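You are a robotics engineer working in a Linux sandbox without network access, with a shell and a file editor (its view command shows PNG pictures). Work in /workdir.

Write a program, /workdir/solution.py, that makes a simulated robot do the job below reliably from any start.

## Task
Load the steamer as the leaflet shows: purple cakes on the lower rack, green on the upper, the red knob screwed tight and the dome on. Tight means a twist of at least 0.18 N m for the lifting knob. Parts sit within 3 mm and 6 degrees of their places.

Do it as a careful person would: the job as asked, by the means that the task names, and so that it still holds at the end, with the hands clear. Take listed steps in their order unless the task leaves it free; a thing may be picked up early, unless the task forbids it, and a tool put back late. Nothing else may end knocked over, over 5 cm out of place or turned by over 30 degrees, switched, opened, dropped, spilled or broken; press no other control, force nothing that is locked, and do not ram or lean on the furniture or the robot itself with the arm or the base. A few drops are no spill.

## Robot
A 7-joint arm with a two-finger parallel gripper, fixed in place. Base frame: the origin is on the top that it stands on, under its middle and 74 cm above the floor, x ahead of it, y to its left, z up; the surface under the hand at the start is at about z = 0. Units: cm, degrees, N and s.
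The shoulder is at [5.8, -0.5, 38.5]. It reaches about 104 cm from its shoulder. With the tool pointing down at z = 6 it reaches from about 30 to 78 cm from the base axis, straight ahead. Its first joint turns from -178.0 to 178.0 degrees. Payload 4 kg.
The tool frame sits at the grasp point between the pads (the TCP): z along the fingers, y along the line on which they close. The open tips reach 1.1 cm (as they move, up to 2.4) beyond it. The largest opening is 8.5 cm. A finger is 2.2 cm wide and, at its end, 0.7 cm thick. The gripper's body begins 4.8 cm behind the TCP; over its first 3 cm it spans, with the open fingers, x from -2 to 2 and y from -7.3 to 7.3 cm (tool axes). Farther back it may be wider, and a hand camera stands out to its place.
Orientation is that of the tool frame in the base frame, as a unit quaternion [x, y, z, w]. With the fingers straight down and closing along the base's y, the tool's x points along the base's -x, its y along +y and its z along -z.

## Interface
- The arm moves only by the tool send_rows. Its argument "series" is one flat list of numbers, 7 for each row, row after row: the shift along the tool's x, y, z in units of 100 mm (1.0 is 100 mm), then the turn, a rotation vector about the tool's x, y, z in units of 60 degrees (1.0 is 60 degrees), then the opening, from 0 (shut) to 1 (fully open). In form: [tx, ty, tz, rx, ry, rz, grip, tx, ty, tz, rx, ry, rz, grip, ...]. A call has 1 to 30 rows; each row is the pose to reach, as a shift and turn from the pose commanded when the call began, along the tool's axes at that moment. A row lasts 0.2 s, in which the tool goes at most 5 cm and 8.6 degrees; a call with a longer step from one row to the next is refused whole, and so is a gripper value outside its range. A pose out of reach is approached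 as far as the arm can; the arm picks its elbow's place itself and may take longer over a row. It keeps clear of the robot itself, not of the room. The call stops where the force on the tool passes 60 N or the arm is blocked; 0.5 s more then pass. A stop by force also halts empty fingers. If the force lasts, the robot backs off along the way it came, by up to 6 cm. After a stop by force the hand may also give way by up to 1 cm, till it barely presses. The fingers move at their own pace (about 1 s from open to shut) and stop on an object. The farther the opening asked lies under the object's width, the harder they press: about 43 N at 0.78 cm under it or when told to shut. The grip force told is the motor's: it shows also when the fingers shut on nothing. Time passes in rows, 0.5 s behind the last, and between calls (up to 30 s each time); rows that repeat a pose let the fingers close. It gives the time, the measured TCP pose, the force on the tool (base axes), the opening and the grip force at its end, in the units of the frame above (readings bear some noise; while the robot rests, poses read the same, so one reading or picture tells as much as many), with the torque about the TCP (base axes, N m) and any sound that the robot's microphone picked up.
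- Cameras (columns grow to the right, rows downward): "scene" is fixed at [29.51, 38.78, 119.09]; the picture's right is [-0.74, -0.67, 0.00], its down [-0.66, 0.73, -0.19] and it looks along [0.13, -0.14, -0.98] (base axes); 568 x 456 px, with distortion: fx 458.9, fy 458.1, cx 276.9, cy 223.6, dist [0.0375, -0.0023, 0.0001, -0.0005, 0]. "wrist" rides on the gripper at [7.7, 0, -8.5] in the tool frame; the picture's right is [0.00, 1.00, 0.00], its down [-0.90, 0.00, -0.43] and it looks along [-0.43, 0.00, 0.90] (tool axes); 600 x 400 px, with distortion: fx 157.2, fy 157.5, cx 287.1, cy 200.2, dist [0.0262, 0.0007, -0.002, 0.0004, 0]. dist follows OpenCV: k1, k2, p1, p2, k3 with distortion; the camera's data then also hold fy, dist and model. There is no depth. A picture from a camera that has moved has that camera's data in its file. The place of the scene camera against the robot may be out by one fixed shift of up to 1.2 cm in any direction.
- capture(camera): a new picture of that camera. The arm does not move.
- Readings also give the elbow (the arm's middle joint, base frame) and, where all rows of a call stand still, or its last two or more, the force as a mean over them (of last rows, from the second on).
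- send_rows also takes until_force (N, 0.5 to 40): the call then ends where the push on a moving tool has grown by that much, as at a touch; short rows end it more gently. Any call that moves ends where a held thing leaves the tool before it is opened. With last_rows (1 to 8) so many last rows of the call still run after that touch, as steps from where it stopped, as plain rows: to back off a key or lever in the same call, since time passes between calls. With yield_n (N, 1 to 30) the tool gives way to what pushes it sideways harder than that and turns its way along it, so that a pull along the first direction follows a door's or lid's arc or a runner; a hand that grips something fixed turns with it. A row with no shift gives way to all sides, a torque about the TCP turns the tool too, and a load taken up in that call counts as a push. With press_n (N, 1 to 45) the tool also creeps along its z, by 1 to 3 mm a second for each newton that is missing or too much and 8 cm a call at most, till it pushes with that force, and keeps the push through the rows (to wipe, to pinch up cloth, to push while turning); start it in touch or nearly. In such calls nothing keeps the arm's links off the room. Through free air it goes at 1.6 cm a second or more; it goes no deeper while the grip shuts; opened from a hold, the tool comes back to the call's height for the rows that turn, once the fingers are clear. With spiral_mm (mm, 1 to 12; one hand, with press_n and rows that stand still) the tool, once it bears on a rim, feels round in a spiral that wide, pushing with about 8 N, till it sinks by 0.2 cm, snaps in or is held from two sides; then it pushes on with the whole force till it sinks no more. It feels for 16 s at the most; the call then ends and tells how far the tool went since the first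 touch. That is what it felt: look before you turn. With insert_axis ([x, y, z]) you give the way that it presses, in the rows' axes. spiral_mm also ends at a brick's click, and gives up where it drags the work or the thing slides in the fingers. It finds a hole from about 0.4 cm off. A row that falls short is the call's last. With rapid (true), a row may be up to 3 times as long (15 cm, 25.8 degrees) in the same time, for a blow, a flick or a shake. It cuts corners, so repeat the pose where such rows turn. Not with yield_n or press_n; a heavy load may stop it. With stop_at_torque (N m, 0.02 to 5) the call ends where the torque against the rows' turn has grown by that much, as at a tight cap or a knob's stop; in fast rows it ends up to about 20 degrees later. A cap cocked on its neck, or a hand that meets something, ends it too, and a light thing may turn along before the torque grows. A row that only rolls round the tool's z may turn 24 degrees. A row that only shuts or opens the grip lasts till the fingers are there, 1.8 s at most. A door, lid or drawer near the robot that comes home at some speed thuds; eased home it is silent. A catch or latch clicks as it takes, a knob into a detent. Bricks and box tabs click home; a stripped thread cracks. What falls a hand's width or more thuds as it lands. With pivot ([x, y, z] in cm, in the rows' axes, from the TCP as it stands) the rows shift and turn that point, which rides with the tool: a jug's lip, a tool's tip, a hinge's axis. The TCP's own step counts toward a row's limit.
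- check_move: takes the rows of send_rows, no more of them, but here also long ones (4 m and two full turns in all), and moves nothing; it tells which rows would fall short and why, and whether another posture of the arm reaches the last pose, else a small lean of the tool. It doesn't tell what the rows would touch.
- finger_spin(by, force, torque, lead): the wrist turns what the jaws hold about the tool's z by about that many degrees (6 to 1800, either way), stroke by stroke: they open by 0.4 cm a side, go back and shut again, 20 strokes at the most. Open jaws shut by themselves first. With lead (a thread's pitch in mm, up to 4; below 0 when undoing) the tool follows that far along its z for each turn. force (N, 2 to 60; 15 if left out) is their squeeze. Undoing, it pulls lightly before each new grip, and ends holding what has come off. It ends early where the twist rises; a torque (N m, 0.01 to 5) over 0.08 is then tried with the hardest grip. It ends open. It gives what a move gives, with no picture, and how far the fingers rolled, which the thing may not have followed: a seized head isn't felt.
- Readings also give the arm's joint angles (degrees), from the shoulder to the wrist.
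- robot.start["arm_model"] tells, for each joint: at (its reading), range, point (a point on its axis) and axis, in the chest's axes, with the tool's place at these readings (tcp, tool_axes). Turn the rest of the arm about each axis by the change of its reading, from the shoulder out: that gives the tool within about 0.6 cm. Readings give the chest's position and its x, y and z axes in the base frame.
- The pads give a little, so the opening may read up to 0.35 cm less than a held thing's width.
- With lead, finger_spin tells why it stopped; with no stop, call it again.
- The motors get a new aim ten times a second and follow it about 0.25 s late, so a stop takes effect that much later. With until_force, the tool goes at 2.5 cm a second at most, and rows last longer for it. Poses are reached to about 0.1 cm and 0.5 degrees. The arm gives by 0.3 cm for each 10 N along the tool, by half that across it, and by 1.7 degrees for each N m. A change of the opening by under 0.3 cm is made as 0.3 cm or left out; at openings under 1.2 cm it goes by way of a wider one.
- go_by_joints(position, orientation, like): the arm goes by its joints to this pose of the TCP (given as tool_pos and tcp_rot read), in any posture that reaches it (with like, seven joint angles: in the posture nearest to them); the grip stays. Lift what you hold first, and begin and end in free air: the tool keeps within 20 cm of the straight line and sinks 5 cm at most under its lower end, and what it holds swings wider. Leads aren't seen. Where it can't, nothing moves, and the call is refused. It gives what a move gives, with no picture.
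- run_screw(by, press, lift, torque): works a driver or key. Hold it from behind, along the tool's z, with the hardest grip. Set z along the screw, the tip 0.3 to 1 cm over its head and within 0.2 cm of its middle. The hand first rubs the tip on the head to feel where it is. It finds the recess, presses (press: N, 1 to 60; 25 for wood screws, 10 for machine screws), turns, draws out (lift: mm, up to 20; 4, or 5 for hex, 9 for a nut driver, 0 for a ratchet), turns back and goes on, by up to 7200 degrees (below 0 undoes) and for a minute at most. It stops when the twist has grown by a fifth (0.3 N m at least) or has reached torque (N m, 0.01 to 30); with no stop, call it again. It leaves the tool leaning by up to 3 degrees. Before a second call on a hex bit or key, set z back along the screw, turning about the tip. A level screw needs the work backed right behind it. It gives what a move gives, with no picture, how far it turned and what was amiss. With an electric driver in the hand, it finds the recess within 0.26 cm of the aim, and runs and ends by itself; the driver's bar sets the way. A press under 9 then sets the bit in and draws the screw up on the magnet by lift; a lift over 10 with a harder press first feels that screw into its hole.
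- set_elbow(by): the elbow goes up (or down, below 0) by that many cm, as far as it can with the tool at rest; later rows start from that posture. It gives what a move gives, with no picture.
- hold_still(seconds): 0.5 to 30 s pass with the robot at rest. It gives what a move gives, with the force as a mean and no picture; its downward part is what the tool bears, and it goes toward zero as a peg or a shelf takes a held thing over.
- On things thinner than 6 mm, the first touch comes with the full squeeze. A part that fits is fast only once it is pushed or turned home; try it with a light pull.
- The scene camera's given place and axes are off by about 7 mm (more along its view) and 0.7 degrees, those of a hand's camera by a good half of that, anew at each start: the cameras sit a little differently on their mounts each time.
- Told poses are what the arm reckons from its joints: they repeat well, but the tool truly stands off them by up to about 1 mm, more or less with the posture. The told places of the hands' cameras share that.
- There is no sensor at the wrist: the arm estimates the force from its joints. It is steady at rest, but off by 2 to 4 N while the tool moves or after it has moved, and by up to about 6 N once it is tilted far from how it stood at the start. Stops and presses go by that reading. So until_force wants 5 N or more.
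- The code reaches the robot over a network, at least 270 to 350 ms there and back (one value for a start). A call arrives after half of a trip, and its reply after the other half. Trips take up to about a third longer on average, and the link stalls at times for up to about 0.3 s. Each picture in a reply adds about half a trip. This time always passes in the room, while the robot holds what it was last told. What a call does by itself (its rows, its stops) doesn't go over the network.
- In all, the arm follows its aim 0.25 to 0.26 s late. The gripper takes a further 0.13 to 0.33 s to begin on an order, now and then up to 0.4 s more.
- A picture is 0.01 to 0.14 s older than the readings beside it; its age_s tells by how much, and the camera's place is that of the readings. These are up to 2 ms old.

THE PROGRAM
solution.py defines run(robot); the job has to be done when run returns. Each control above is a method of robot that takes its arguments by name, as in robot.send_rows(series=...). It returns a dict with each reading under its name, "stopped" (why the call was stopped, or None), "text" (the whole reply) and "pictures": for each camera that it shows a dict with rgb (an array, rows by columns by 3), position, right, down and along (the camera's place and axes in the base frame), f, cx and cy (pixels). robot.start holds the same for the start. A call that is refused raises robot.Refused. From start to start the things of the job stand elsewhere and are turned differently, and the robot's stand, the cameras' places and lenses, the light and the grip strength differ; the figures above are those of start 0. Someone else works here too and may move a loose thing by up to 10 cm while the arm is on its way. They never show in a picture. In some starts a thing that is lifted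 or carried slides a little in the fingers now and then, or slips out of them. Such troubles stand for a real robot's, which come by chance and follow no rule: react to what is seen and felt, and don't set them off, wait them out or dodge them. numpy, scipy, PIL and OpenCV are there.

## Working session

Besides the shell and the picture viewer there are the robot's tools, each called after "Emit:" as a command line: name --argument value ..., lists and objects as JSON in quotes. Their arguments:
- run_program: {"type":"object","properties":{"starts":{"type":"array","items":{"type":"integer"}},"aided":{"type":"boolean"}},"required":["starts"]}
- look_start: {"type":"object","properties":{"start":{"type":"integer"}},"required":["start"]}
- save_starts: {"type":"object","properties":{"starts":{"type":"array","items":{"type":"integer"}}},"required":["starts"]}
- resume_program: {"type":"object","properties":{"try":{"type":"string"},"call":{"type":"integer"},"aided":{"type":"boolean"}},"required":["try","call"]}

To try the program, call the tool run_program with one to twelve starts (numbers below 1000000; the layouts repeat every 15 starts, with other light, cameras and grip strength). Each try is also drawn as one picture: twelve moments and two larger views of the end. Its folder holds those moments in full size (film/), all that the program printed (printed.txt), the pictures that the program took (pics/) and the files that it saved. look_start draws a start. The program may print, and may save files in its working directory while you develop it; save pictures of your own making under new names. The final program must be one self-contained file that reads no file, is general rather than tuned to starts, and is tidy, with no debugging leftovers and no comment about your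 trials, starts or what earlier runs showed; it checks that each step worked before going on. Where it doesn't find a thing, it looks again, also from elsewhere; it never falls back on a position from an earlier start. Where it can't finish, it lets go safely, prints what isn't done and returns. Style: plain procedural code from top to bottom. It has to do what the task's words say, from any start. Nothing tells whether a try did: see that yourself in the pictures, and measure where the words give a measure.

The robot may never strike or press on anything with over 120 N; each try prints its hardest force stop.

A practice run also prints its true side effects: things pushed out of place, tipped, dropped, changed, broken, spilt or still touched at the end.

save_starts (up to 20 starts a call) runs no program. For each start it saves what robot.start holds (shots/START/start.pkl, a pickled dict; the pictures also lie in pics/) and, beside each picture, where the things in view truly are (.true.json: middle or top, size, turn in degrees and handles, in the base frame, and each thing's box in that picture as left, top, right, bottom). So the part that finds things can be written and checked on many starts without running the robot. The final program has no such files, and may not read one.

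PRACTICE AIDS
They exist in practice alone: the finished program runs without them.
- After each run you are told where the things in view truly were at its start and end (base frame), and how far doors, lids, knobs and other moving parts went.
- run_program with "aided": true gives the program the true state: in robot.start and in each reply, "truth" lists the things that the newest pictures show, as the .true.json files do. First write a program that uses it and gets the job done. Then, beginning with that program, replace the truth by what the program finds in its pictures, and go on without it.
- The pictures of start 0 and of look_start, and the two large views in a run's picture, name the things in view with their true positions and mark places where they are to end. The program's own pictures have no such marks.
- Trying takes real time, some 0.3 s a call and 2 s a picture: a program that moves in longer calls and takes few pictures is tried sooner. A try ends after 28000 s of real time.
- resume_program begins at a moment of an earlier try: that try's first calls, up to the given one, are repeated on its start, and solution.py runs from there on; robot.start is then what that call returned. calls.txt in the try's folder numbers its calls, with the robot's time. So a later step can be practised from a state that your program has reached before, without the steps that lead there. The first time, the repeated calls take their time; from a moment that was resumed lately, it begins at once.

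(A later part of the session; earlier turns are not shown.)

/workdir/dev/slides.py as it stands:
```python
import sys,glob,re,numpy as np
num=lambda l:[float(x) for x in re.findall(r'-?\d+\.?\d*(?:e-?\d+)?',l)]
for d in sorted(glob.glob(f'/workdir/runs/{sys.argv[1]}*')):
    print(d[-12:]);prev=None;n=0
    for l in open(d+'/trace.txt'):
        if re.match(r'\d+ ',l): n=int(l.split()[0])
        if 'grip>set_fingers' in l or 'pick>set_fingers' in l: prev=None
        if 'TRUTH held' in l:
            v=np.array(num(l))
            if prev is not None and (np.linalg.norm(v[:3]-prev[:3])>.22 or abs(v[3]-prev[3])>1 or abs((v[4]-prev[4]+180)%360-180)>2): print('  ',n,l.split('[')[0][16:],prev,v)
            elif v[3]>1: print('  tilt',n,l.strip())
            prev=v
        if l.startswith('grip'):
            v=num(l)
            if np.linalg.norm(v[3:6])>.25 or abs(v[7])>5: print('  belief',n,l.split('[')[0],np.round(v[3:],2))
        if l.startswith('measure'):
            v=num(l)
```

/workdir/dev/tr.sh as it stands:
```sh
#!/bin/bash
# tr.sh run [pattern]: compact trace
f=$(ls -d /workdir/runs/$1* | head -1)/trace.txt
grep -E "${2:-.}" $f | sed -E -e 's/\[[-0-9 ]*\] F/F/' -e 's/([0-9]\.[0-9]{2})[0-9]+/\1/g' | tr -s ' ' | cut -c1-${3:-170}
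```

```bash
cd /workdir; python3 dev/sum.py 019; python3 dev/slides.py 019; dev/tr.sh 019_start11 'screw_knob|knob|TROUBLE' 200 | tail -32
```

```text
== 019_start10 ['26']
 dark [0.97 0.78] knob [13.08] [[-0.04, 0.02, -0.12, 0.96]] dome [3.31] [[0.08, -0.01, -0.02, 0.24, 0.43]]
 seated n 10 max xy 0.21 yaw 1.6 minq 0.65; inspect max off 0.15 minq 0.37 yaw 3.4; measure n 23 minq 0.62; grip max 0.25 minq 0.67 spirals 3 pan 1 calib 1 setdown 6 true_rack 1
   dome0 z11.0 d0.1 | gree1 z10.7 d0.1 y6 | gree3 z10.7 d0.2 y4 | gree5 z10.7 d0.1 y2 | gree7 z10.7 d0.1 y4 | gree9 z10.7 d0.1 y4 | knob0 z13.6 d0.1 | purp0 z5.3 d0.1 y1 | purp2 z5.3 d0.1 y-0 | purp4 z5.3 d0.1 y1 | purp6 z5.3 d0.1 y3 | purp8 z5.3 d0.1 y-1 | tube0 z3.1 d0.1 | tube0 z8.5 d0.1 | rack0 z5.8 d0.1 y-0 | rack0 z11.2 d0.1 y2
== 019_start11 ['42']
 dark [0.99 0.85] knob [13.4] [[0.06, -0.22, -0.02, 0.08]] dome [] []
 seated n 10 max xy 0.13 yaw 2.9 minq 0.80; inspect max off 0.16 minq 0.54 yaw 1.9; measure n 19 minq 0.69; grip max 0.18 minq 0.72 spirals 1 pan 1 calib 1 setdown 4 true_rack 0
   TROUBLE the cake does not go into its hole
   TROUBLE the knob is not on the rod
   TROUBLE no knob is to be seen
   513 persist>set_fingers send_rows REFUSED 1.1211764705882352 is not a number from 0 to 1 {'series': [0.0, 0.0, 0.0, 0.0, 0.0, 0.0, 1.1211764705882352]
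   gree1 z10.7 d0.0 y1 | gree3 z10.7 d0.0 y3 | gree5 z10.7 d0.1 y-1 | gree7 z10.7 d0.2 y-0 | gree9 z10.7 d0.1 y1 | knob0 z12.3 d2.8 t114 | purp0 z5.3 d0.1 y-0 | purp2 z5.3 d0.3 y1 | purp4 z5.3 d0.2 y-0 | purp6 z5.3 d0.1 y-2 | purp8 z5.3 d0.2 y-0 | tube0 z3.2 d0.1 | tube0 z8.5 d0.1 | rack0 z5.9 d0.1 y-1 | rack0 z11.2 d0.1 y1
== 019_start12 ['27']
 dark [1.   0.86] knob [13.16] [[0.07, 0.03, -0.05, 0.95]] dome [3.38] [[0.15, 0.05, 0.02, 0.09, 0.58]]
 seated n 10 max xy 0.14 yaw 2.9 minq 0.69; inspect max off 0.16 minq 0.54 yaw 1.6; measure n 20 minq 0.71; grip max 0.39 minq 0.66 spirals 1 pan 1 calib 1 setdown 4 true_rack 0
   dome0 z11.0 d0.2 | gree1 z10.7 d0.2 y2 | gree3 z10.7 d0.1 y-0 | gree5 z10.7 d0.1 y1 | gree7 z10.7 d0.1 y-0 | gree9 z10.7 d0.1 y1 | knob0 z13.6 d0.1 | purp0 z5.3 d0.2 y-0 | purp2 z5.3 d0.1 y-1 | purp4 z5.3 d0.1 y1 | purp6 z5.3 d0.2 y-2 | purp8 z5.3 d0.1 y2 | tube0 z3.1 d0.1 | tube0 z8.5 d0.1 | rack0 z5.8 d0.1 y1 | rack0 z11.2 d0.1 y-0
== 019_start13 ['24']
 dark [1.   0.91] knob [13.07] [[0.06, 0.05, -0.07, 0.96]] dome [3.43] [[0.09, -0.04, 0.02, 0.12, 0.52]]
 seated n 10 max xy 0.16 yaw 1.9 minq 0.69; inspect max off 0.15 minq 0.54 yaw 1.8; measure n 20 minq 0.72; grip max 0.19 minq 0.67 spirals 2 pan 1 calib 1 setdown 4 true_rack 1
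   dome0 z11.0 d0.2 | gree1 z10.7 d0.1 y-1 | gree3 z10.7 d0.1 y-0 | gree5 z10.7 d0.1 y-1 | gree7 z10.7 d0.1 y-0 | gree9 z10.7 d0.1 y-0 | knob0 z13.6 d0.1 | purp0 z5.3 d0.1 y-2 | purp2 z5.3 d0.2 y-3 | purp4 z5.3 d0.3 y1 | purp6 z5.3 d0.1 y-1 | purp8 z5.3 d0.1 y1 | tube0 z3.1 d0.1 | tube0 z8.5 d0.1 | rack0 z5.8 d0.2 y-1 | rack0 z11.2 d0.2 y1
== 019_start14 ['26']
 dark [0.82 0.82] knob [13.12] [[0.11, 0.07, -0.03, 0.96]] dome [3.64] [[0.22, -0.01, -0.01, 0.25, 0.56]]
 seated n 10 max xy 0.22 yaw 3.1 minq 0.69; inspect max off 0.26 minq 0.59 yaw 5.4; measure n 22 minq 0.23; grip max 0.44 minq 0.64 spirals 2 pan 1 calib 1 setdown 4 true_rack 2
  F 9 470 persist>put_dome>take>pick>shift 6  t1051 [ 47.19 -30.58  20.16 -3
   dome0 z11.0 d0.2 | gree1 z10.7 d0.1 y-2 | gree3 z10.7 d0.1 y-3 | gree5 z10.7 d0.2 y-4 | gree7 z10.7 d0.1 y-1 | gree9 z10.7 d0.1 y-8 | knob0 z13.6 d0.0 | purp0 z5.3 d0.1 y-5 | purp2 z5.3 d0.2 y-4 | purp4 z5.3 d0.2 y2 | purp6 z5.3 d0.1 y-5 | purp8 z5.3 d0.1 y-1 | tube0 z3.1 d0.1 | tube0 z8.5 d0.0 | rack0 z5.8 d0.1 y-2 | rack0 z11.2 d0.1 y-2
== 019_start9 ['25']
 dark [0.7  0.66] knob [13.09] [[0.09, 0.07, -0.2, 0.95]] dome [3.28] [[0.06, -0.0, 0.08, 0.52, 0.54]]
 seated n 10 max xy 0.18 yaw 2.0 minq 0.49; inspect max off 0.18 minq 0.41 yaw 6.4; measure n 21 minq 0.62; grip max 0.39 minq 0.57 spirals 3 pan 1 calib 1 setdown 5 true_rack 2
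  F 8 114 persist>load_rack>turn_rack>shift 1  t249 [ 55.9    3.59   8.61 -1
   dome0 z11.0 d0.1 | gree1 z10.7 d0.0 y-2 | gree3 z10.7 d0.2 y-5 | gree5 z10.7 d0.3 y-6 | gree7 z10.7 d0.3 y-3 | gree9 z10.7 d0.1 y-6 | knob0 z13.6 d0.1 | purp0 z5.3 d0.0 y-4 | purp2 z5.3 d0.2 y-2 | purp4 z5.3 d0.3 y-3 | purp6 z5.3 d0.3 y-2 | purp8 z5.3 d0.1 y-8 | tube0 z3.1 d0.1 | tube0 z8.5 d0.1 | rack0 z5.8 d0.2 y-1 | rack0 z11.2 d0.2 y-2
/019_start10
  belief 101 grip rack  [ 0.01 -0.02  0.    0.7  -6.34  0.99]
  belief 165 grip purple cake  [-0.22 -0.02  0.12  0.74  1.51  0.81]
   300 steaming rack  [ 1.40e-01 -8.00e-02  2.21e+00  0.00e+00 -1.69e+02] [ 1.10e-01 -7.00e-02  2.16e+00  0.00e+00 -1.57e+02]
  belief 300 grip rack  [ 1.000e-02  2.000e-02 -7.000e-02  1.000e-01  1.228e+01  8.400e-01]
/019_start11
/019_start12
   105 steaming rack  [ 3.60e-01  1.00e-02  2.22e+00  0.00e+00 -1.42e+02] [ 3.00e-01 -5.00e-02  2.32e+00  0.00e+00 -1.46e+02]
  belief 147 grip purple cake  [-0.24  0.02 -0.29  0.6  -0.    0.66]
  belief 331 grip green cake  [-0.01  0.04 -0.39  0.22  0.31  0.81]
   353 green cake cup  [-1.00e-02  5.00e-02  1.63e+00  1.00e+00  1.13e+02] [ 3.00e-02 -6.00e-02  1.64e+00  1.00e+00  1.18e+02]
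  belief 353 grip green cake  [ 0.01 -0.   -0.1   0.48  6.28  0.88]
/019_start13
/019_start14
  belief 200 grip purple cake  [-0.12  0.1  -0.22  1.22 -3.53  0.85]
   290 steaming rack  [  0.08  -0.08   2.18   0.   -76.  ] [-1.00e-02  0.00e+00  2.21e+00  1.00e+00 -6.70e+01]
  belief 290 grip rack  [ 0.01  0.02 -0.03  0.52  9.28  0.81]
  belief 417 grip green cake  [-0.06  0.06 -0.43  0.75 -1.31  0.71]
  belief 429 grip rack  [ 0.04  0.12 -0.05  0.12  5.74  0.69]
s/019_start9
   133 purple cake cup  [2.00e-02 8.00e-02 1.54e+00 1.00e+00 1.40e+02] [ 4.00e-02 -1.00e-01  1.73e+00  0.00e+00  1.40e+02]
  belief 153 grip purple cake  [-0.21  0.06  0.15  0.36 -0.2   0.92]
  belief 173 grip purple cake  [-0.26  0.02  0.23  0.48 -0.53  0.77]
  belief 215 grip purple cake  [-0.3   0.06  0.24  0.88 -0.41  0.85]
433 persist>screw_knob>take>pick>travel>sweep 4 t794 [47.84 29.84 8.62 35.17 -0.18] F [1.0, 0.6, 1.0] 5.04 0.0 
434 persist>screw_knob>take>pick>look capture
measure knob [47.84 29.94 0. ] [47.82 29.96 0. ] 0.8
435 persist>screw_knob>take>pick>grip>shift 1 t796 [47.84 30.04 6.58 35.75 -0.07] F [-1.2, 0.4, 0.2] 5.04 0.1 
436 persist>screw_knob>take>pick>grip>shift 6 {'until_force': 10} t798 [47.77 29.92 3.59 35.75 0.15] F [-0.4, 0.1, -0.5] 5.04 0.0 
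437 persist>screw_knob>take>pick>grip>set_fingers 1 t800 [47.77 29.91 3.62 35.75 0.15] F [-0.4, 0.2, -0.3] 3.2 17.9 
438 persist>screw_knob>take>pick>shift 6 t802 [47.8 29.89 8.65 35.75 -0.18] F [0.7, 1.2, 0.0] 3.2 17.9 
439 persist>screw_knob>over_rod>inspect>travel>sweep 6 t804 [47.76 29.91 18.82 35.75 -0.18] F [2.4, 0.9, 0.1] 3.2 18.2 
440 persist>screw_knob>over_rod>inspect>travel>sweep 27 t810 [ 45.57 3.31 18.72 -64.58 0.23] F [1.8, 1.7, -0.1] 3.2 18.0 
441 persist>screw_knob>over_rod>inspect>travel>sweep set_elbow {'by': 2.55} t812 [ 45.54 3.33 18.78 -64.52 0.23] F [2.5, 0.8, 0.6] 3.2 18.3 
442 persist>screw_knob>over_rod>inspect>look capture
 TRUTH held lifting knob [-0.09 0.02 2.38] tilt 1 yaw -90
443 persist>screw_knob>over_rod>travel>sweep 5 t815 [ 48.75 -3.43 18.77 -64.52 0.23] F [2.0, 1.1, -0.8] 3.2 17.9 
444 persist>screw_knob>over_rod>trust_grip>check_grip>look capture
 TRUTH held lifting knob [-0.06 0.04 2.37] tilt 0 yaw -90
grip knob [ 0.06 -0. 3.62] [-0.07 -0.06 -0.02] 0.57 0.0 0.71
445 persist>screw_knob>over_rod>shift 3 t817 [ 48.71 -3.34 17.72 -64.52 0.09] F [2.6, 1.1, 0.2] 3.2 18.3 
446 persist>screw_knob>lower_to>shift 16 {'until_force': 6} t820 [ 48.79 -3.36 17. -64.52 -0.19] F [2.8, 1.0, 1.0] 3.2 17.8 ['stopped in row 12: the force on the tool changed by as much as was asked; 
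knob at [48.83 -3.31 13.4 ]
447 persist>screw_knob><genexpr>>spin_knob finger_spin {'by': 720, 'force': 15, 'torque': 0.33, 'lead': 1.25} t843 [ 48.81 -3.26 16.68 -34.69 0.07] F [0.6, -0.8, -0.2] 0.0 22.8 ['fingers rolled: 150.0
448 persist>screw_knob><genexpr>>spin_knob finger_spin {'by': 720, 'force': 15, 'torque': 0.33, 'lead': 1.25} t845 [ 48.81 -3.26 16.68 -34.69 0.07] F [0.6, -0.8, -0.3] 0.0 22.5 ['fingers rolled: 0.0',
449 persist>screw_knob><genexpr>>spin_knob finger_spin {'by': 720, 'force': 15, 'torque': 0.33, 'lead': 1.25} t848 [ 48.81 -3.27 16.68 -34.69 0.07] F [0.7, -0.7, -0.3] 0.0 22.7 ['fingers rolled: 0.0',
450 persist>screw_knob><genexpr>>spin_knob finger_spin {'by': 720, 'force': 15, 'torque': 0.33, 'lead': 1.25} t850 [ 48.81 -3.27 16.68 -34.69 0.07] F [0.6, -0.8, -0.4] 0.0 22.5 ['fingers rolled: 0.0',
451 persist>screw_knob><genexpr>>spin_knob finger_spin {'by': 720, 'force': 15, 'torque': 0.33, 'lead': 1.25} t852 [ 48.81 -3.27 16.68 -34.69 0.07] F [0.7, -0.8, -0.4] 0.0 23.4 ['fingers rolled: 0.0',
452 persist>screw_knob>set_fingers 1 t854 [ 48.81 -3.27 16.68 -34.69 0.07] F [0.7, -0.7, -0.4] 4.97 0.0 
453 persist>screw_knob>shift 5 t856 [ 48.8 -3.34 20.7 -34.69 0.07] F [2.0, -0.3, -0.1] 4.97 0.0 
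454 persist>screw_knob>inspect>travel>sweep 6 t858 [ 45.56 3.41 20.72 -64.68 -0.03] F [1.4, -0.6, -0.8] 4.97 0.1 
455 persist>screw_knob>inspect>travel>sweep 2 t859 [ 45.59 3.32 17.59 -64.68 0.03] F [0.3, 1.5, -0.3] 4.97 0.1 
456 persist>screw_knob>inspect>look capture
knob seated [ 0.06 -0.22 -0.02] 0.08
TROUBLE the knob is not on the rod
TROUBLE no knob is to be seen
```

```bash
cd /workdir; ls; ls dev dev/src; wc -l dev/src/*; cat dev/mk.sh
```

```text
__pycache__
dev
pics
runs
shots
solution.py
start0
dev:
a.png
b.png
c1.py
c2.py
c3.py
cam.py
col.py
dbg.py
fit.py
h1.py
h2.py
h3.py
h4.py
hand.py
k.py
lay.py
layp.png
leaf.py
leafp.png
lib0.py
lib1.py
m0.npy
m_scene_0.png
m_scene_12.png
m_scene_6.png
m_wrist_0.png
m_wrist_12.png
m_wrist_6.png
main.py
mk.sh
mont.py
off.py
p1.py
p2.py
p3.py
p4.py
p5.py
p6.py
p7.py
p8.py
p9.py
plate.py
slides.py
src
sum.py
t0.py
t1.py
t2.py
t3.py
t4.py
t5.py
t6.py
tr.sh
up.py

dev/src:
a_head.py
b_pic.py
c_find.py
d_move.py
e_survey.py
f_hand.py
g_job.py
z_run.py
  148 dev/src/a_head.py
   97 dev/src/b_pic.py
  186 dev/src/c_find.py
  241 dev/src/d_move.py
  160 dev/src/e_survey.py
  189 dev/src/f_hand.py
  301 dev/src/g_job.py
   60 dev/src/z_run.py
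 1382 total
#!/bin/bash
cd /workdir; cat dev/src/*.py > dev/main.py
if [ "$1" = clean ]; then cp dev/main.py solution.py; else cat dev/main.py dev/dbg.py > solution.py; fi
python3 -m pyflakes dev/main.py 2>/dev/null; python3 -m py_compile solution.py; wc -l dev/main.py
python3 - <<'F'
import ast,builtins
t=ast.parse(open('/workdir/solution.py').read());A=list(ast.walk(t))
fn={n.name for n in A if isinstance(n,(ast.FunctionDef,ast.ClassDef))}
defs=fn|{n.id for n in A if isinstance(n,ast.Name) and isinstance(n.ctx,ast.Store)}|{a.arg for a in A if isinstance(a,ast.arg)}|set(dir(builtins))|{(a.asname or a.name) for n in A if isinstance(n,(ast.Import,ast.ImportFrom)) for a in n.names}|{h.name for h in A if isinstance(h,ast.ExceptHandler)}
used={n.id for n in A if isinstance(n,ast.Name) and isinstance(n.ctx,ast.Load)}
print('undefined',used-defs,'unused',fn-used-{'run','__init__','__getattr__'})
F
```

```bash
cd /workdir/dev/src; cat a_head* b_pic* c_find*
```

```text
"""Load the rice cake steamer as its leaflet shows.

The order is: spacer, lower rack, five purple cakes, spacer, upper rack, five green cakes,
red knob, dome. All is found with the cameras. Units are cm, degrees and N, in the base frame.
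The hand's attitude is given by its face (the compass direction of the tool's x, where the
camera sits) and its lean (how far the fingers tip from straight down toward that side).
"""
import cv2
import numpy as np
from scipy.spatial.transform import Rotation

# The robot
SHOULDER = np.array([6.0, 0.0, 38.5])
UPPER_ARM, FOREARM, HAND = 42.08, 31.43, 30.95
WIDEST = 8.5
UP = np.array([0.0, 0.0, 1.0])
STAND = np.array([(0, 0, 11, 7), (6, 0, 5, 45), (-5, 18, 4, 150)], float)  # foot, first link and mast
PLATE = np.array([(1, 0, 0, 12), (-1, 0, 0, 9), (0, 1, 0, 22.5), (0, -1, 0, 12), (0, 0, 1, 10), (0, 0, -1, -7)], float)


class Trouble(Exception):
    """A step cannot be done."""


class Record:
    """A bag of named values."""

    def __init__(self, **values):
        vars(self).update(values)


def copy_of(record, **changes):
    return Record(**{**vars(record), **changes})


# What the program knows so far; run() fills it in.
W = Record()


# ---------------------------------------------------------------- geometry

def wrap(angle, period=360.0):
    return (angle + period / 2) % period - period / 2


def toward(angle):
    """Level unit vector(s) in a compass direction."""
    a = np.radians(angle)
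    return np.stack([np.cos(a), np.sin(a), 0 * a], -1)


def bearing(vector):
    return np.degrees(np.arctan2(vector[1], vector[0]))


def at(place, z):
    return np.array([place[0], place[1], z], float)


def apart(a, b):
    """Level distance."""
    return np.hypot(a[0] - b[0], a[1] - b[1])


def circle(radius, z, count):
    return radius * toward(np.arange(count) * 360.0 / count) + z * UP


def attitude(face, lean=0.0):
    return Rotation.from_euler("ZY", [face, -lean], degrees=True).as_matrix() * [1, -1, -1]


def ramp(value, zero, one):
    return np.clip((value - zero) / (one - zero), 0, 1)


def fingertip(gap):
    """How far the tips reach beyond the TCP at this opening."""
    return 2.47 - 0.0235 * (gap - 0.9) ** 2


# How each kind shows from above: colour, height, radius of its core, radii of a ring round it
# that should not have that colour, and how much that ring counts.
SPOTS = {"pan": [("grey", 4.45, 10.0, 10.8, 12.3, 1.0), ("bright", 4.45, 10.0, 10.8, 12.3, 1.0)],
         "dome": [("black", 14.5, 1.4, 3.2, 4.4, 1.0), ("grey", 7.0, 9.0, 12.0, 14.0, 0.5)],
         "rack": [("grey", 0.2, 8.2, 8.8, 9.9, 1.0)],
         "spacer": [("black", 1.7, 0.8, 2.2, 3.1, 2.0)],
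         "knob": [("red", 2.0, 1.2, 2.4, 3.3, 2.0)],
         "purple cake": [("purple", 2.6, 1.9, 3.0, 3.8, 1.5)],
         "green cake": [("green", 2.6, 1.9, 3.0, 3.8, 1.5)]}

# The kinds as convex solids of revolution, each given by rings (radius, height).
CUP = [[(1.7, 0), (1.95, 1.3)], [(2.28, 1.3), (2.36, 2.5), (1.9, 3.15), (1.45, 3.52), (0.75, 3.75), (0, 3.8)]]
SOLIDS = {"pan": [[(9.3, 0), (10.3, 4.45)], [(0.4, 4.45), (0.4, 13.4)]],
          "dome": [[(9.35, 0), (9.35, 8.75), (8.55, 9.7), (7.67, 10.7), (6.1, 11.5), (4, 12.1)],
                   [(2.0, 12.3), (2.0, 12.6)], [(1.75, 13.7), (1.75, 14.95)]],
          "rack": [[(8.37, 0), (8.37, 0.2)], [(1.1, 0.2), (1.1, 2.3)]],
          "spacer": [[(1.1, 0), (1.1, 2.9), (0.94, 3.1)]],
          "knob": [[(1.1, 0), (1.29, 0.5), (1.57, 2.2), (1.44, 2.4)]],
          "purple cake": CUP, "green cake": CUP}
LEAFLET = np.array([(-1, 0, 0, 0), (1, 0, 0, 19.3), (0, 0, 1, 26.5), (-0.866, 0, 0.5, 0.3)])  # its profile, as planes
ROD = 13.4  # the height of the rod's top
SUNK = 1.3  # how far a cake's cup hangs below its rack
HOLES = 5.6 * toward(90 + 72 * np.array([0, 2, 4, 1, 3]))  # in an order that keeps a rack in balance

# How each kind is gripped: height of the grasp point, how far that lies beyond the TCP,
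# the width there, and the openings before and in the grip.
GRIPS = {"dome": (14.5, 0.7, 3.5, 5.8, 2.8), "rack": (1.7, 1.7, 2.25, 4.2, 1.6), "spacer": (2.5, 1.7, 2.1, 4.0, 1.6),
         "knob": (1.95, 1.65, 3.15, 5.0, 2.7), "purple cake": (2.05, 1.4, 4.65, 6.0, 4.2), "green cake": (2.05, 1.4, 4.65, 6.0, 4.2)}

# The kit in the order of the search: kind, number, and the least score that counts as found.
KIT = [("pan", 1, 0.52), ("dome", 1, 0.5), ("rack", 2, 0.45), ("purple cake", 5, 0.5), ("green cake", 5, 0.5),
       ("knob", 1, 0.55), ("spacer", 2, 0.45)]


def turned(angle):
    return Rotation.from_euler("z", angle, degrees=True).as_matrix()


def new_thing(kind, place, yaw=0.0):
    """A thing's place is the middle of its underside."""
    return Record(kind=kind, place=np.array(place, float), axes=turned(yaw), fitted=False, cakes=0)


def yaw_of(thing):
    return bearing(thing.axes[:, 0])


def tilt_of(thing):
    return np.degrees(np.arccos(min(thing.axes[2, 2], 1.0)))


def radius_of(kind):
    return max(r for solid in SOLIDS[kind] for r, _ in solid)


def body_points(thing):
    return thing.place + np.vstack([circle(r, z, 24) for solid in SOLIDS[thing.kind] for r, z in solid]) @ thing.axes.T


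def posts_of(thing):
    """Upright cylinders (x, y, radius, top) that enclose a thing."""
    posts = [(*thing.place[:2], r, thing.place[2] + z) for solid in SOLIDS[thing.kind] for r, z in solid[1:]]
    if thing.kind == "pan":
        posts += [(*(thing.place + thing.axes @ (x, y, 0))[:2], 1.9, 3.7) for x in (-10.8, 10.8) for y in (-1, 1)]
    return posts


# ---------------------------------------------------------------- pictures

def log_colour(rgb):
    """Red against green, blue against green, and brightness, all as logarithms."""
    red, green, blue = cv2.split(np.log(cv2.GaussianBlur(rgb.astype(np.float32), (0, 0), 0.9) + 8))
    return red - green, blue - green, (red + green + blue) / 3


def table_tint(rgb):
    """The colour of the blue table top in this camera."""
    a, b, light = log_colour(rgb)
    lit = light > np.log(45)
    bluest = lit & (b - a > np.percentile((b - a)[lit], 80))
    return np.median(a[bluest]), np.median(b[bluest])


def make_view(picture, tint):
    """A picture with its camera and, for each colour, a map of how well the pixels match it."""
    a, b, light = log_colour(picture["rgb"])
    a, b = a - tint[0], b - tint[1]
    off = np.hypot(a, b)
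    table = ramp(off, 0.13, 0.07)
    grey = (1 - table) * ramp(np.hypot(a - 0.16, b + 0.16), 0.3, 0.2)
    lit, weight = (cv2.resize(cv2.GaussianBlur(cv2.resize(image, (75, 50), interpolation=cv2.INTER_AREA), (0, 0), 2.5), a.shape[::-1])
                   for image in ((table + 0.003) * light, table + 0.003))
    shade = lit / weight - light  # how much darker than the table near by
    axes = np.c_[picture["right"], picture["down"], picture["along"]]
    return Record(
        origin=np.array(picture["position"], float), axes=Rotation.from_matrix(axes).as_matrix(),
        focal=np.array([picture["f"], picture["fy"]]), middle=np.array([picture["cx"], picture["cy"]]),
        dist=picture["dist"], clear=np.ones_like(a), on_hand=False,
        smooth=np.sqrt(cv2.GaussianBlur(picture["rgb"].astype(np.float32), (0, 0), 0.6) + 4),
        colours={
            "table": table,
            "grey": grey,
            "bright": grey * ramp(shade, 0.0, -0.3),
            "floor": ramp(a, 0.28, 0.38) * ramp(b, 0.0, -0.06),
            "green": ramp(-b - abs(a), 0.28, 0.45),
            "purple": ramp(a, 0.2, 0.33) * ramp(b, -0.02, 0.1),
            "red": ramp(a, 0.4, 0.55) * ramp(b, 0.1, 0.0) * ramp(b, -0.7, -0.5),
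            "black": ramp(shade, 0.15, 0.55) * ramp(off, 0.45, 0.35) * (1 - 0.6 * table)})


def camera(view, mount=None):
    """Place and axes of a view's camera, with the hand camera's mounting error taken out."""
    if not view.on_hand:
        return view.origin, view.axes
    mount = W.mount if mount is None else mount
    return view.origin + view.axes @ mount[:3], view.axes @ Rotation.from_rotvec(mount[3:], degrees=True).as_matrix()


def project(view, points, mount=None):
    """Pixels of points; those behind or far beside the camera fall outside the picture."""
    origin, axes = camera(view, mount)
    local = (points - origin) @ axes
    x, y = (np.clip(local[..., i] / np.maximum(local[..., 2], 1e-3), -3, 3) for i in (0, 1))
    k1, k2, p1, p2 = view.dist[:4]
    r2 = x * x + y * y
    k = 1 + k1 * np.minimum(r2, 6) + k2 * np.minimum(r2, 6) ** 2
    bent = np.stack([x * k + 2 * p1 * x * y + p2 * (r2 + 2 * x * x), y * k + p1 * (r2 + 2 * y * y) + 2 * p2 * x * y], -1)
    return bent * view.focal + view.middle


def sample(image, pixels):
    """Values of an image at a 2-D array of pixels; zero outside."""
    return cv2.remap(image, pixels.astype(np.float32), None, cv2.INTER_LINEAR)


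def level_grid(middle, half, step):
    """Points of a square on the table; rows run along y and columns along x."""
    line = np.arange(-half, half + step / 2, step)
    x, y = np.meshgrid(middle[0] + line, middle[1] + line)
    return np.stack([x, y, 0 * x], -1)


def colour_share(views, colour, grid):
    """For each grid point, the share of the views that see this colour there, and how many see it."""
    total, count = 0, 0
    for view in views:
        pixels = project(view, grid)
        seen = sample(view.clear, pixels)
        total, count = total + seen * sample(view.colours[colour], pixels), count + seen
    return total / np.maximum(count, 1e-3), count


def find_table(views):
    """Corners of the convex outline round the robot and the table top, as far as that has been seen."""
    grid = level_grid((50, 0), 100, 1.0)
    share, _ = colour_share(views, "table", grid)
    mask = cv2.morphologyEx((share > 0.45).astype(np.uint8), cv2.MORPH_OPEN, np.ones((4, 4), np.uint8))
    _, labels, stats, _ = cv2.connectedComponentsWithStats(mask)
    areas = stats[1:, cv2.CC_STAT_AREA]
    top = np.isin(labels, 1 + np.flatnonzero(areas > 0.2 * areas.max()))
    outline = cv2.convexHull(np.vstack([grid[top], SHOULDER + circle(17, 0, 12)])[:, :2].astype(np.float32))
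    return cv2.approxPolyDP(outline, 1.0, True)[:, 0].astype(float)


# ---------------------------------------------------------------- finding things

def ring_filter(inner, outer, step):
    line = np.arange(-int(outer / step), int(outer / step) + 1) * step
    radius = np.hypot(*np.meshgrid(line, line))
    ring = ((radius >= inner) & (radius <= outer)).astype(np.float32)
    return ring / ring.sum()


def spot_score(views, grid, colour, z, core, inner, outer, strict):
    points, step = grid + z * UP, grid[0, 1, 0] - grid[0, 0, 0]
    total, weights = 0, 0
    for view in views:
        pixels = project(view, points)
        seen = sample(view.clear, pixels)
        match = seen * sample(view.colours[colour], pixels)
        (hit, inside), (spill, around) = ([cv2.filter2D(image, -1, ring_filter(*radii, step)) for image in (match, seen)]
                                          for radii in ((0, core), (inner, outer)))
        sight = camera(view)[0] - points
        weight = ramp(inside, 0.4, 0.9) * ramp(around, 0.1, 0.4) * (sight[..., 2] / np.linalg.norm(sight, axis=-1)) ** 4
        total = total + weight * (hit / (inside + 1e-3) - strict * spill / (around + 1e-3))
        weights = weights + weight
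    return total / (weights + 0.04)


def evidence(views, kind, grid):
    """For each grid point, how much the views look as if a thing of this kind stood there (up to 1)."""
    return np.mean([spot_score(views, grid, *spot) for spot in SPOTS[kind]], 0)


def peaks(score, grid, count, spacing):
    """The best few places of a score map, with their scores."""
    score, found = score.copy(), []
    for _ in range(count):
        best = np.unravel_index(score.argmax(), score.shape)
        away = np.linalg.norm(grid - grid[best], axis=-1)
        weight = np.maximum(score - 0.8 * score[best], 0) * (away < spacing / 2) + 1e-9 * (away == 0)
        found.append(((grid * weight[..., None]).sum((0, 1)) / weight.sum(), float(score[best])))
        score[away < spacing] = -1
    return found


def on_table(grid, margin):
    mask = np.zeros(grid.shape[:2], np.uint8)
    step = grid[0, 1, 0] - grid[0, 0, 0]
    cv2.fillConvexPoly(mask, np.round((W.table - grid[0, 0, :2]) / step).astype(np.int32), 1)
    return (cv2.distanceTransform(mask, cv2.DIST_L2, 3) * step > margin) & (block_distance(grid + 8 * UP, PLATE) > -1)


def hide(view, points, margin):
    """Mark the outline of some points as hidden in a view."""
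    origin, axes = camera(view)
    points = ((points[:, None] + points) / 2).reshape(-1, 3) if len(points) < 12 else points
    points = points[(points - origin) @ axes[:, 2] > 0.3]
    if len(points) < 3:
        return
    outline = cv2.convexHull(np.round(project(view, points)).astype(np.int32))
    cv2.fillConvexPoly(view.clear, outline, 0)
    if margin:
        cv2.polylines(view.clear, [outline], True, 0, 2 * margin)


def without(views, bodies):
    """Copies of views in which some bodies, each given by points, are marked as hiding what is behind."""
    copies = [copy_of(view, clear=view.clear.copy()) for view in views]
    for view in copies:
        for points in bodies:
            hide(view, points, 2)
    return copies


# ---------------------------------------------------------------- measuring by edges

def solids_of(kind):
    return [np.vstack([circle(r, z, 48) for r, z in solid]) for solid in SOLIDS[kind]]


def shape(thing):
    """The convex parts whose outlines show, lowest first, each with 1 (a body), -1 (a hole) or 0 (a bright line)."""
    if thing.kind == "leaflet":
        return [(np.array([(x, y, z) for x, z in ((0, 0.4), (14.9, 26.2)) for y in (-21, 21)]), 1)]
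    if thing.kind == "pan":
        handle = np.array([(x, y, z) for x in (9, 12.2) for y in (-2.25, 2.25) for z in (3.1, 3.6)])
        return [(handle, 1), (handle * [-1, 1, 1], 1), (circle(10.3, 4.45, 90), 1)]
    if thing.kind == "rack":
        cakes = [hole - SUNK * UP + solids_of("green cake")[1] for hole in HOLES[:thing.cakes]]
        return ([(circle(8.37, 0.15, 90), 1)] + [(hole + circle(2.05, 0.15, 36), -1) for hole in HOLES[thing.cakes:]]
                + [(points, 1) for points in solids_of("rack")[1:] + cakes])
    parts = [(points, 1) for points in solids_of(thing.kind)]
    if thing.kind == "dome":
        parts.insert(1, (circle(9.37, 0.75, 90), 0))
    if "cake" in thing.kind:
        parts.append((np.array([(x, y, z) for x in (-0.9, 0.9) for y in (-0.17, 0.17) for z in (3.77, 3.85)]), 1))
    return parts


def outline(view, parts, place, axes, mount):
    """Rows of (point in the thing's frame, pixel, normal in the picture, is it a line) along the visible outline."""
    rows = np.zeros((0, 8))
    for points, sign in parts:
        pixels = project(view, place + points @ axes.T, mount)
        corners = cv2.convexHull(pixels.astype(np.float32), returnPoints=False)[:, 0]
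        ring = np.c_[points, pixels][np.r_[corners, corners[0]]]
        sides = np.diff(ring, axis=0)
        lengths = np.hypot(sides[:, 3], sides[:, 4]) + 1e-9
        normals = np.c_[sides[:, 4], -sides[:, 3]] / lengths[:, None]
        rows = rows[((rows[:, None, 3:5] - ring[:-1, 3:]) * normals).sum(-1).max(1) > 1]
        run = np.r_[0, np.cumsum(lengths)]
        steps = np.arange(0.5, run[-1], 1.5)
        k = np.searchsorted(run, steps) - 1
        spots = ring[k, :3] + sides[k, :3] * ((steps - run[k]) / lengths[k])[:, None]
        rows = np.vstack([rows, np.c_[spots, project(view, place + spots @ axes.T, mount), (sign or 1) * normals[k], 0 * k + (sign == 0)]])
    return rows[sample(view.clear, rows[None, :, 3:5])[0] > 0.99] if len(rows) else rows


def snap(view, rows, reach):
    """Move outline pixels to the best edge or line within reach; those without one are dropped."""
    if not len(rows):
        return rows
    steps = np.arange(-reach - 0.5, reach + 0.51, 0.5)

    def across(image, offset):
        return sample(image, rows[:, None, 3:5] + (steps + offset)[:, None] * rows[:, None, 5:7])

    edge = np.linalg.norm(across(view.smooth, 0.5) - across(view.smooth, -0.5), axis=2)
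    line = (2 * across(view.smooth, 0) - across(view.smooth, -2) - across(view.smooth, 2)).mean(2)
    onto_table = np.maximum(across(view.colours["table"], 2) - across(view.colours["table"], -1), 0)[:, 1:-1]
    strength = np.where(rows[:, 7:], line, edge)
    before, here, after = strength[:, :-2], strength[:, 1:-1], strength[:, 2:]
    crest = (here >= before) & (here > after) & (here > 0.35)
    merit = crest * here * (1 + 6 * onto_table) * np.exp(-0.5 * (steps[1:-1] / reach) ** 2)
    best = np.arange(len(rows)), merit.argmax(1)
    offset = steps[1:-1] + 0.25 * (before - after) / np.minimum(before - 2 * here + after, -1e-6)
    return np.c_[rows[:, :3], rows[:, 3:5] + offset[best][:, None] * rows[:, 5:7], rows[:, 5:]][crest[best]]


def fit(views, thing, spread, reaches=(4, 3, 2, 2), face=0.0, mount_spread=(0, 0)):
    """A copy of the thing, moved so that its outline lies on the pictures' edges.

    The spread tells how far it may be off along and about the axes of a level frame turned to the face.
    The copy's quality is the share of its outline that has an edge under it.
    """
    parts, frame = shape(thing), turned(face)
    spread = np.r_[spread, np.repeat(mount_spread, 3), 0.2]  # the last lets bright things look a little larger
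    free = np.diag(spread)[spread > 0]

    def state(u):
        x = u @ free
        turn = Rotation.from_rotvec(frame @ x[3:6], degrees=True).as_matrix()
        return thing.place + frame @ x[:3], turn @ thing.axes, W.mount + x[6:12], x[12]

    def misses(u):
        place, axes, mount, swell = state(u)
        return np.concatenate([((project(view, place + rows[:, :3] @ axes.T, mount) - rows[:, 3:5]) * rows[:, 5:7]).sum(1) + swell
                               for view, rows in zip(views, edges)])

    u = np.zeros(len(free))
    for reach in reaches:
        lines = [outline(view, parts, *state(u)[:3]) for view in views]
        edges = [snap(view, rows, reach) for view, rows in zip(views, lines)]
        for _ in range(3):
            miss = misses(u)
            slopes = np.array([misses(u + 1e-3 * unit) - miss for unit in np.eye(len(u))]) / 1e-3
            weighted = slopes / (1 + (4 * miss / reach) ** 2)
            u = u - np.linalg.solve(weighted @ slopes.T + np.eye(len(u)), weighted @ miss + u)
    place, axes, mount, _ = state(u)
    quality = (abs(misses(u)) < 0.7).sum() / (sum(map(len, lines)) + 5)
    return copy_of(thing, place=place, axes=axes, mount=mount, quality=quality)


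def fit_any_yaw(views, thing, spread, period, **options):
    """The best of the fits that begin at yaws all round."""
    tries = [fit(views, new_thing(thing.kind, thing.place, yaw), spread, (5, 3)) for yaw in np.arange(0, period, 9)]
    return fit(views, max(tries, key=lambda found: found.quality), spread, **options)


def strip_direction(view, cake):
    """The direction of the yellow strip on a cake."""
    grid = level_grid((0, 0), 1, 0.05)
    grid = grid[np.linalg.norm(grid, axis=-1) < 0.95]
    red = sample(view.smooth, project(view, cake.place + (grid + 3.8 * UP) @ cake.axes.T)[None])[0] @ [1, -0.5, -0.5]
    weight = ramp(red, *(np.median(red) + np.array([0.35, 0.7]) * (red.max() - np.median(red) + 1e-3))) + 1e-9
    along = np.linalg.eigh(np.cov(grid[:, :2].T, aweights=weight))[1][:, 1]
    return bearing(cake.axes[:, :2] @ along)
```

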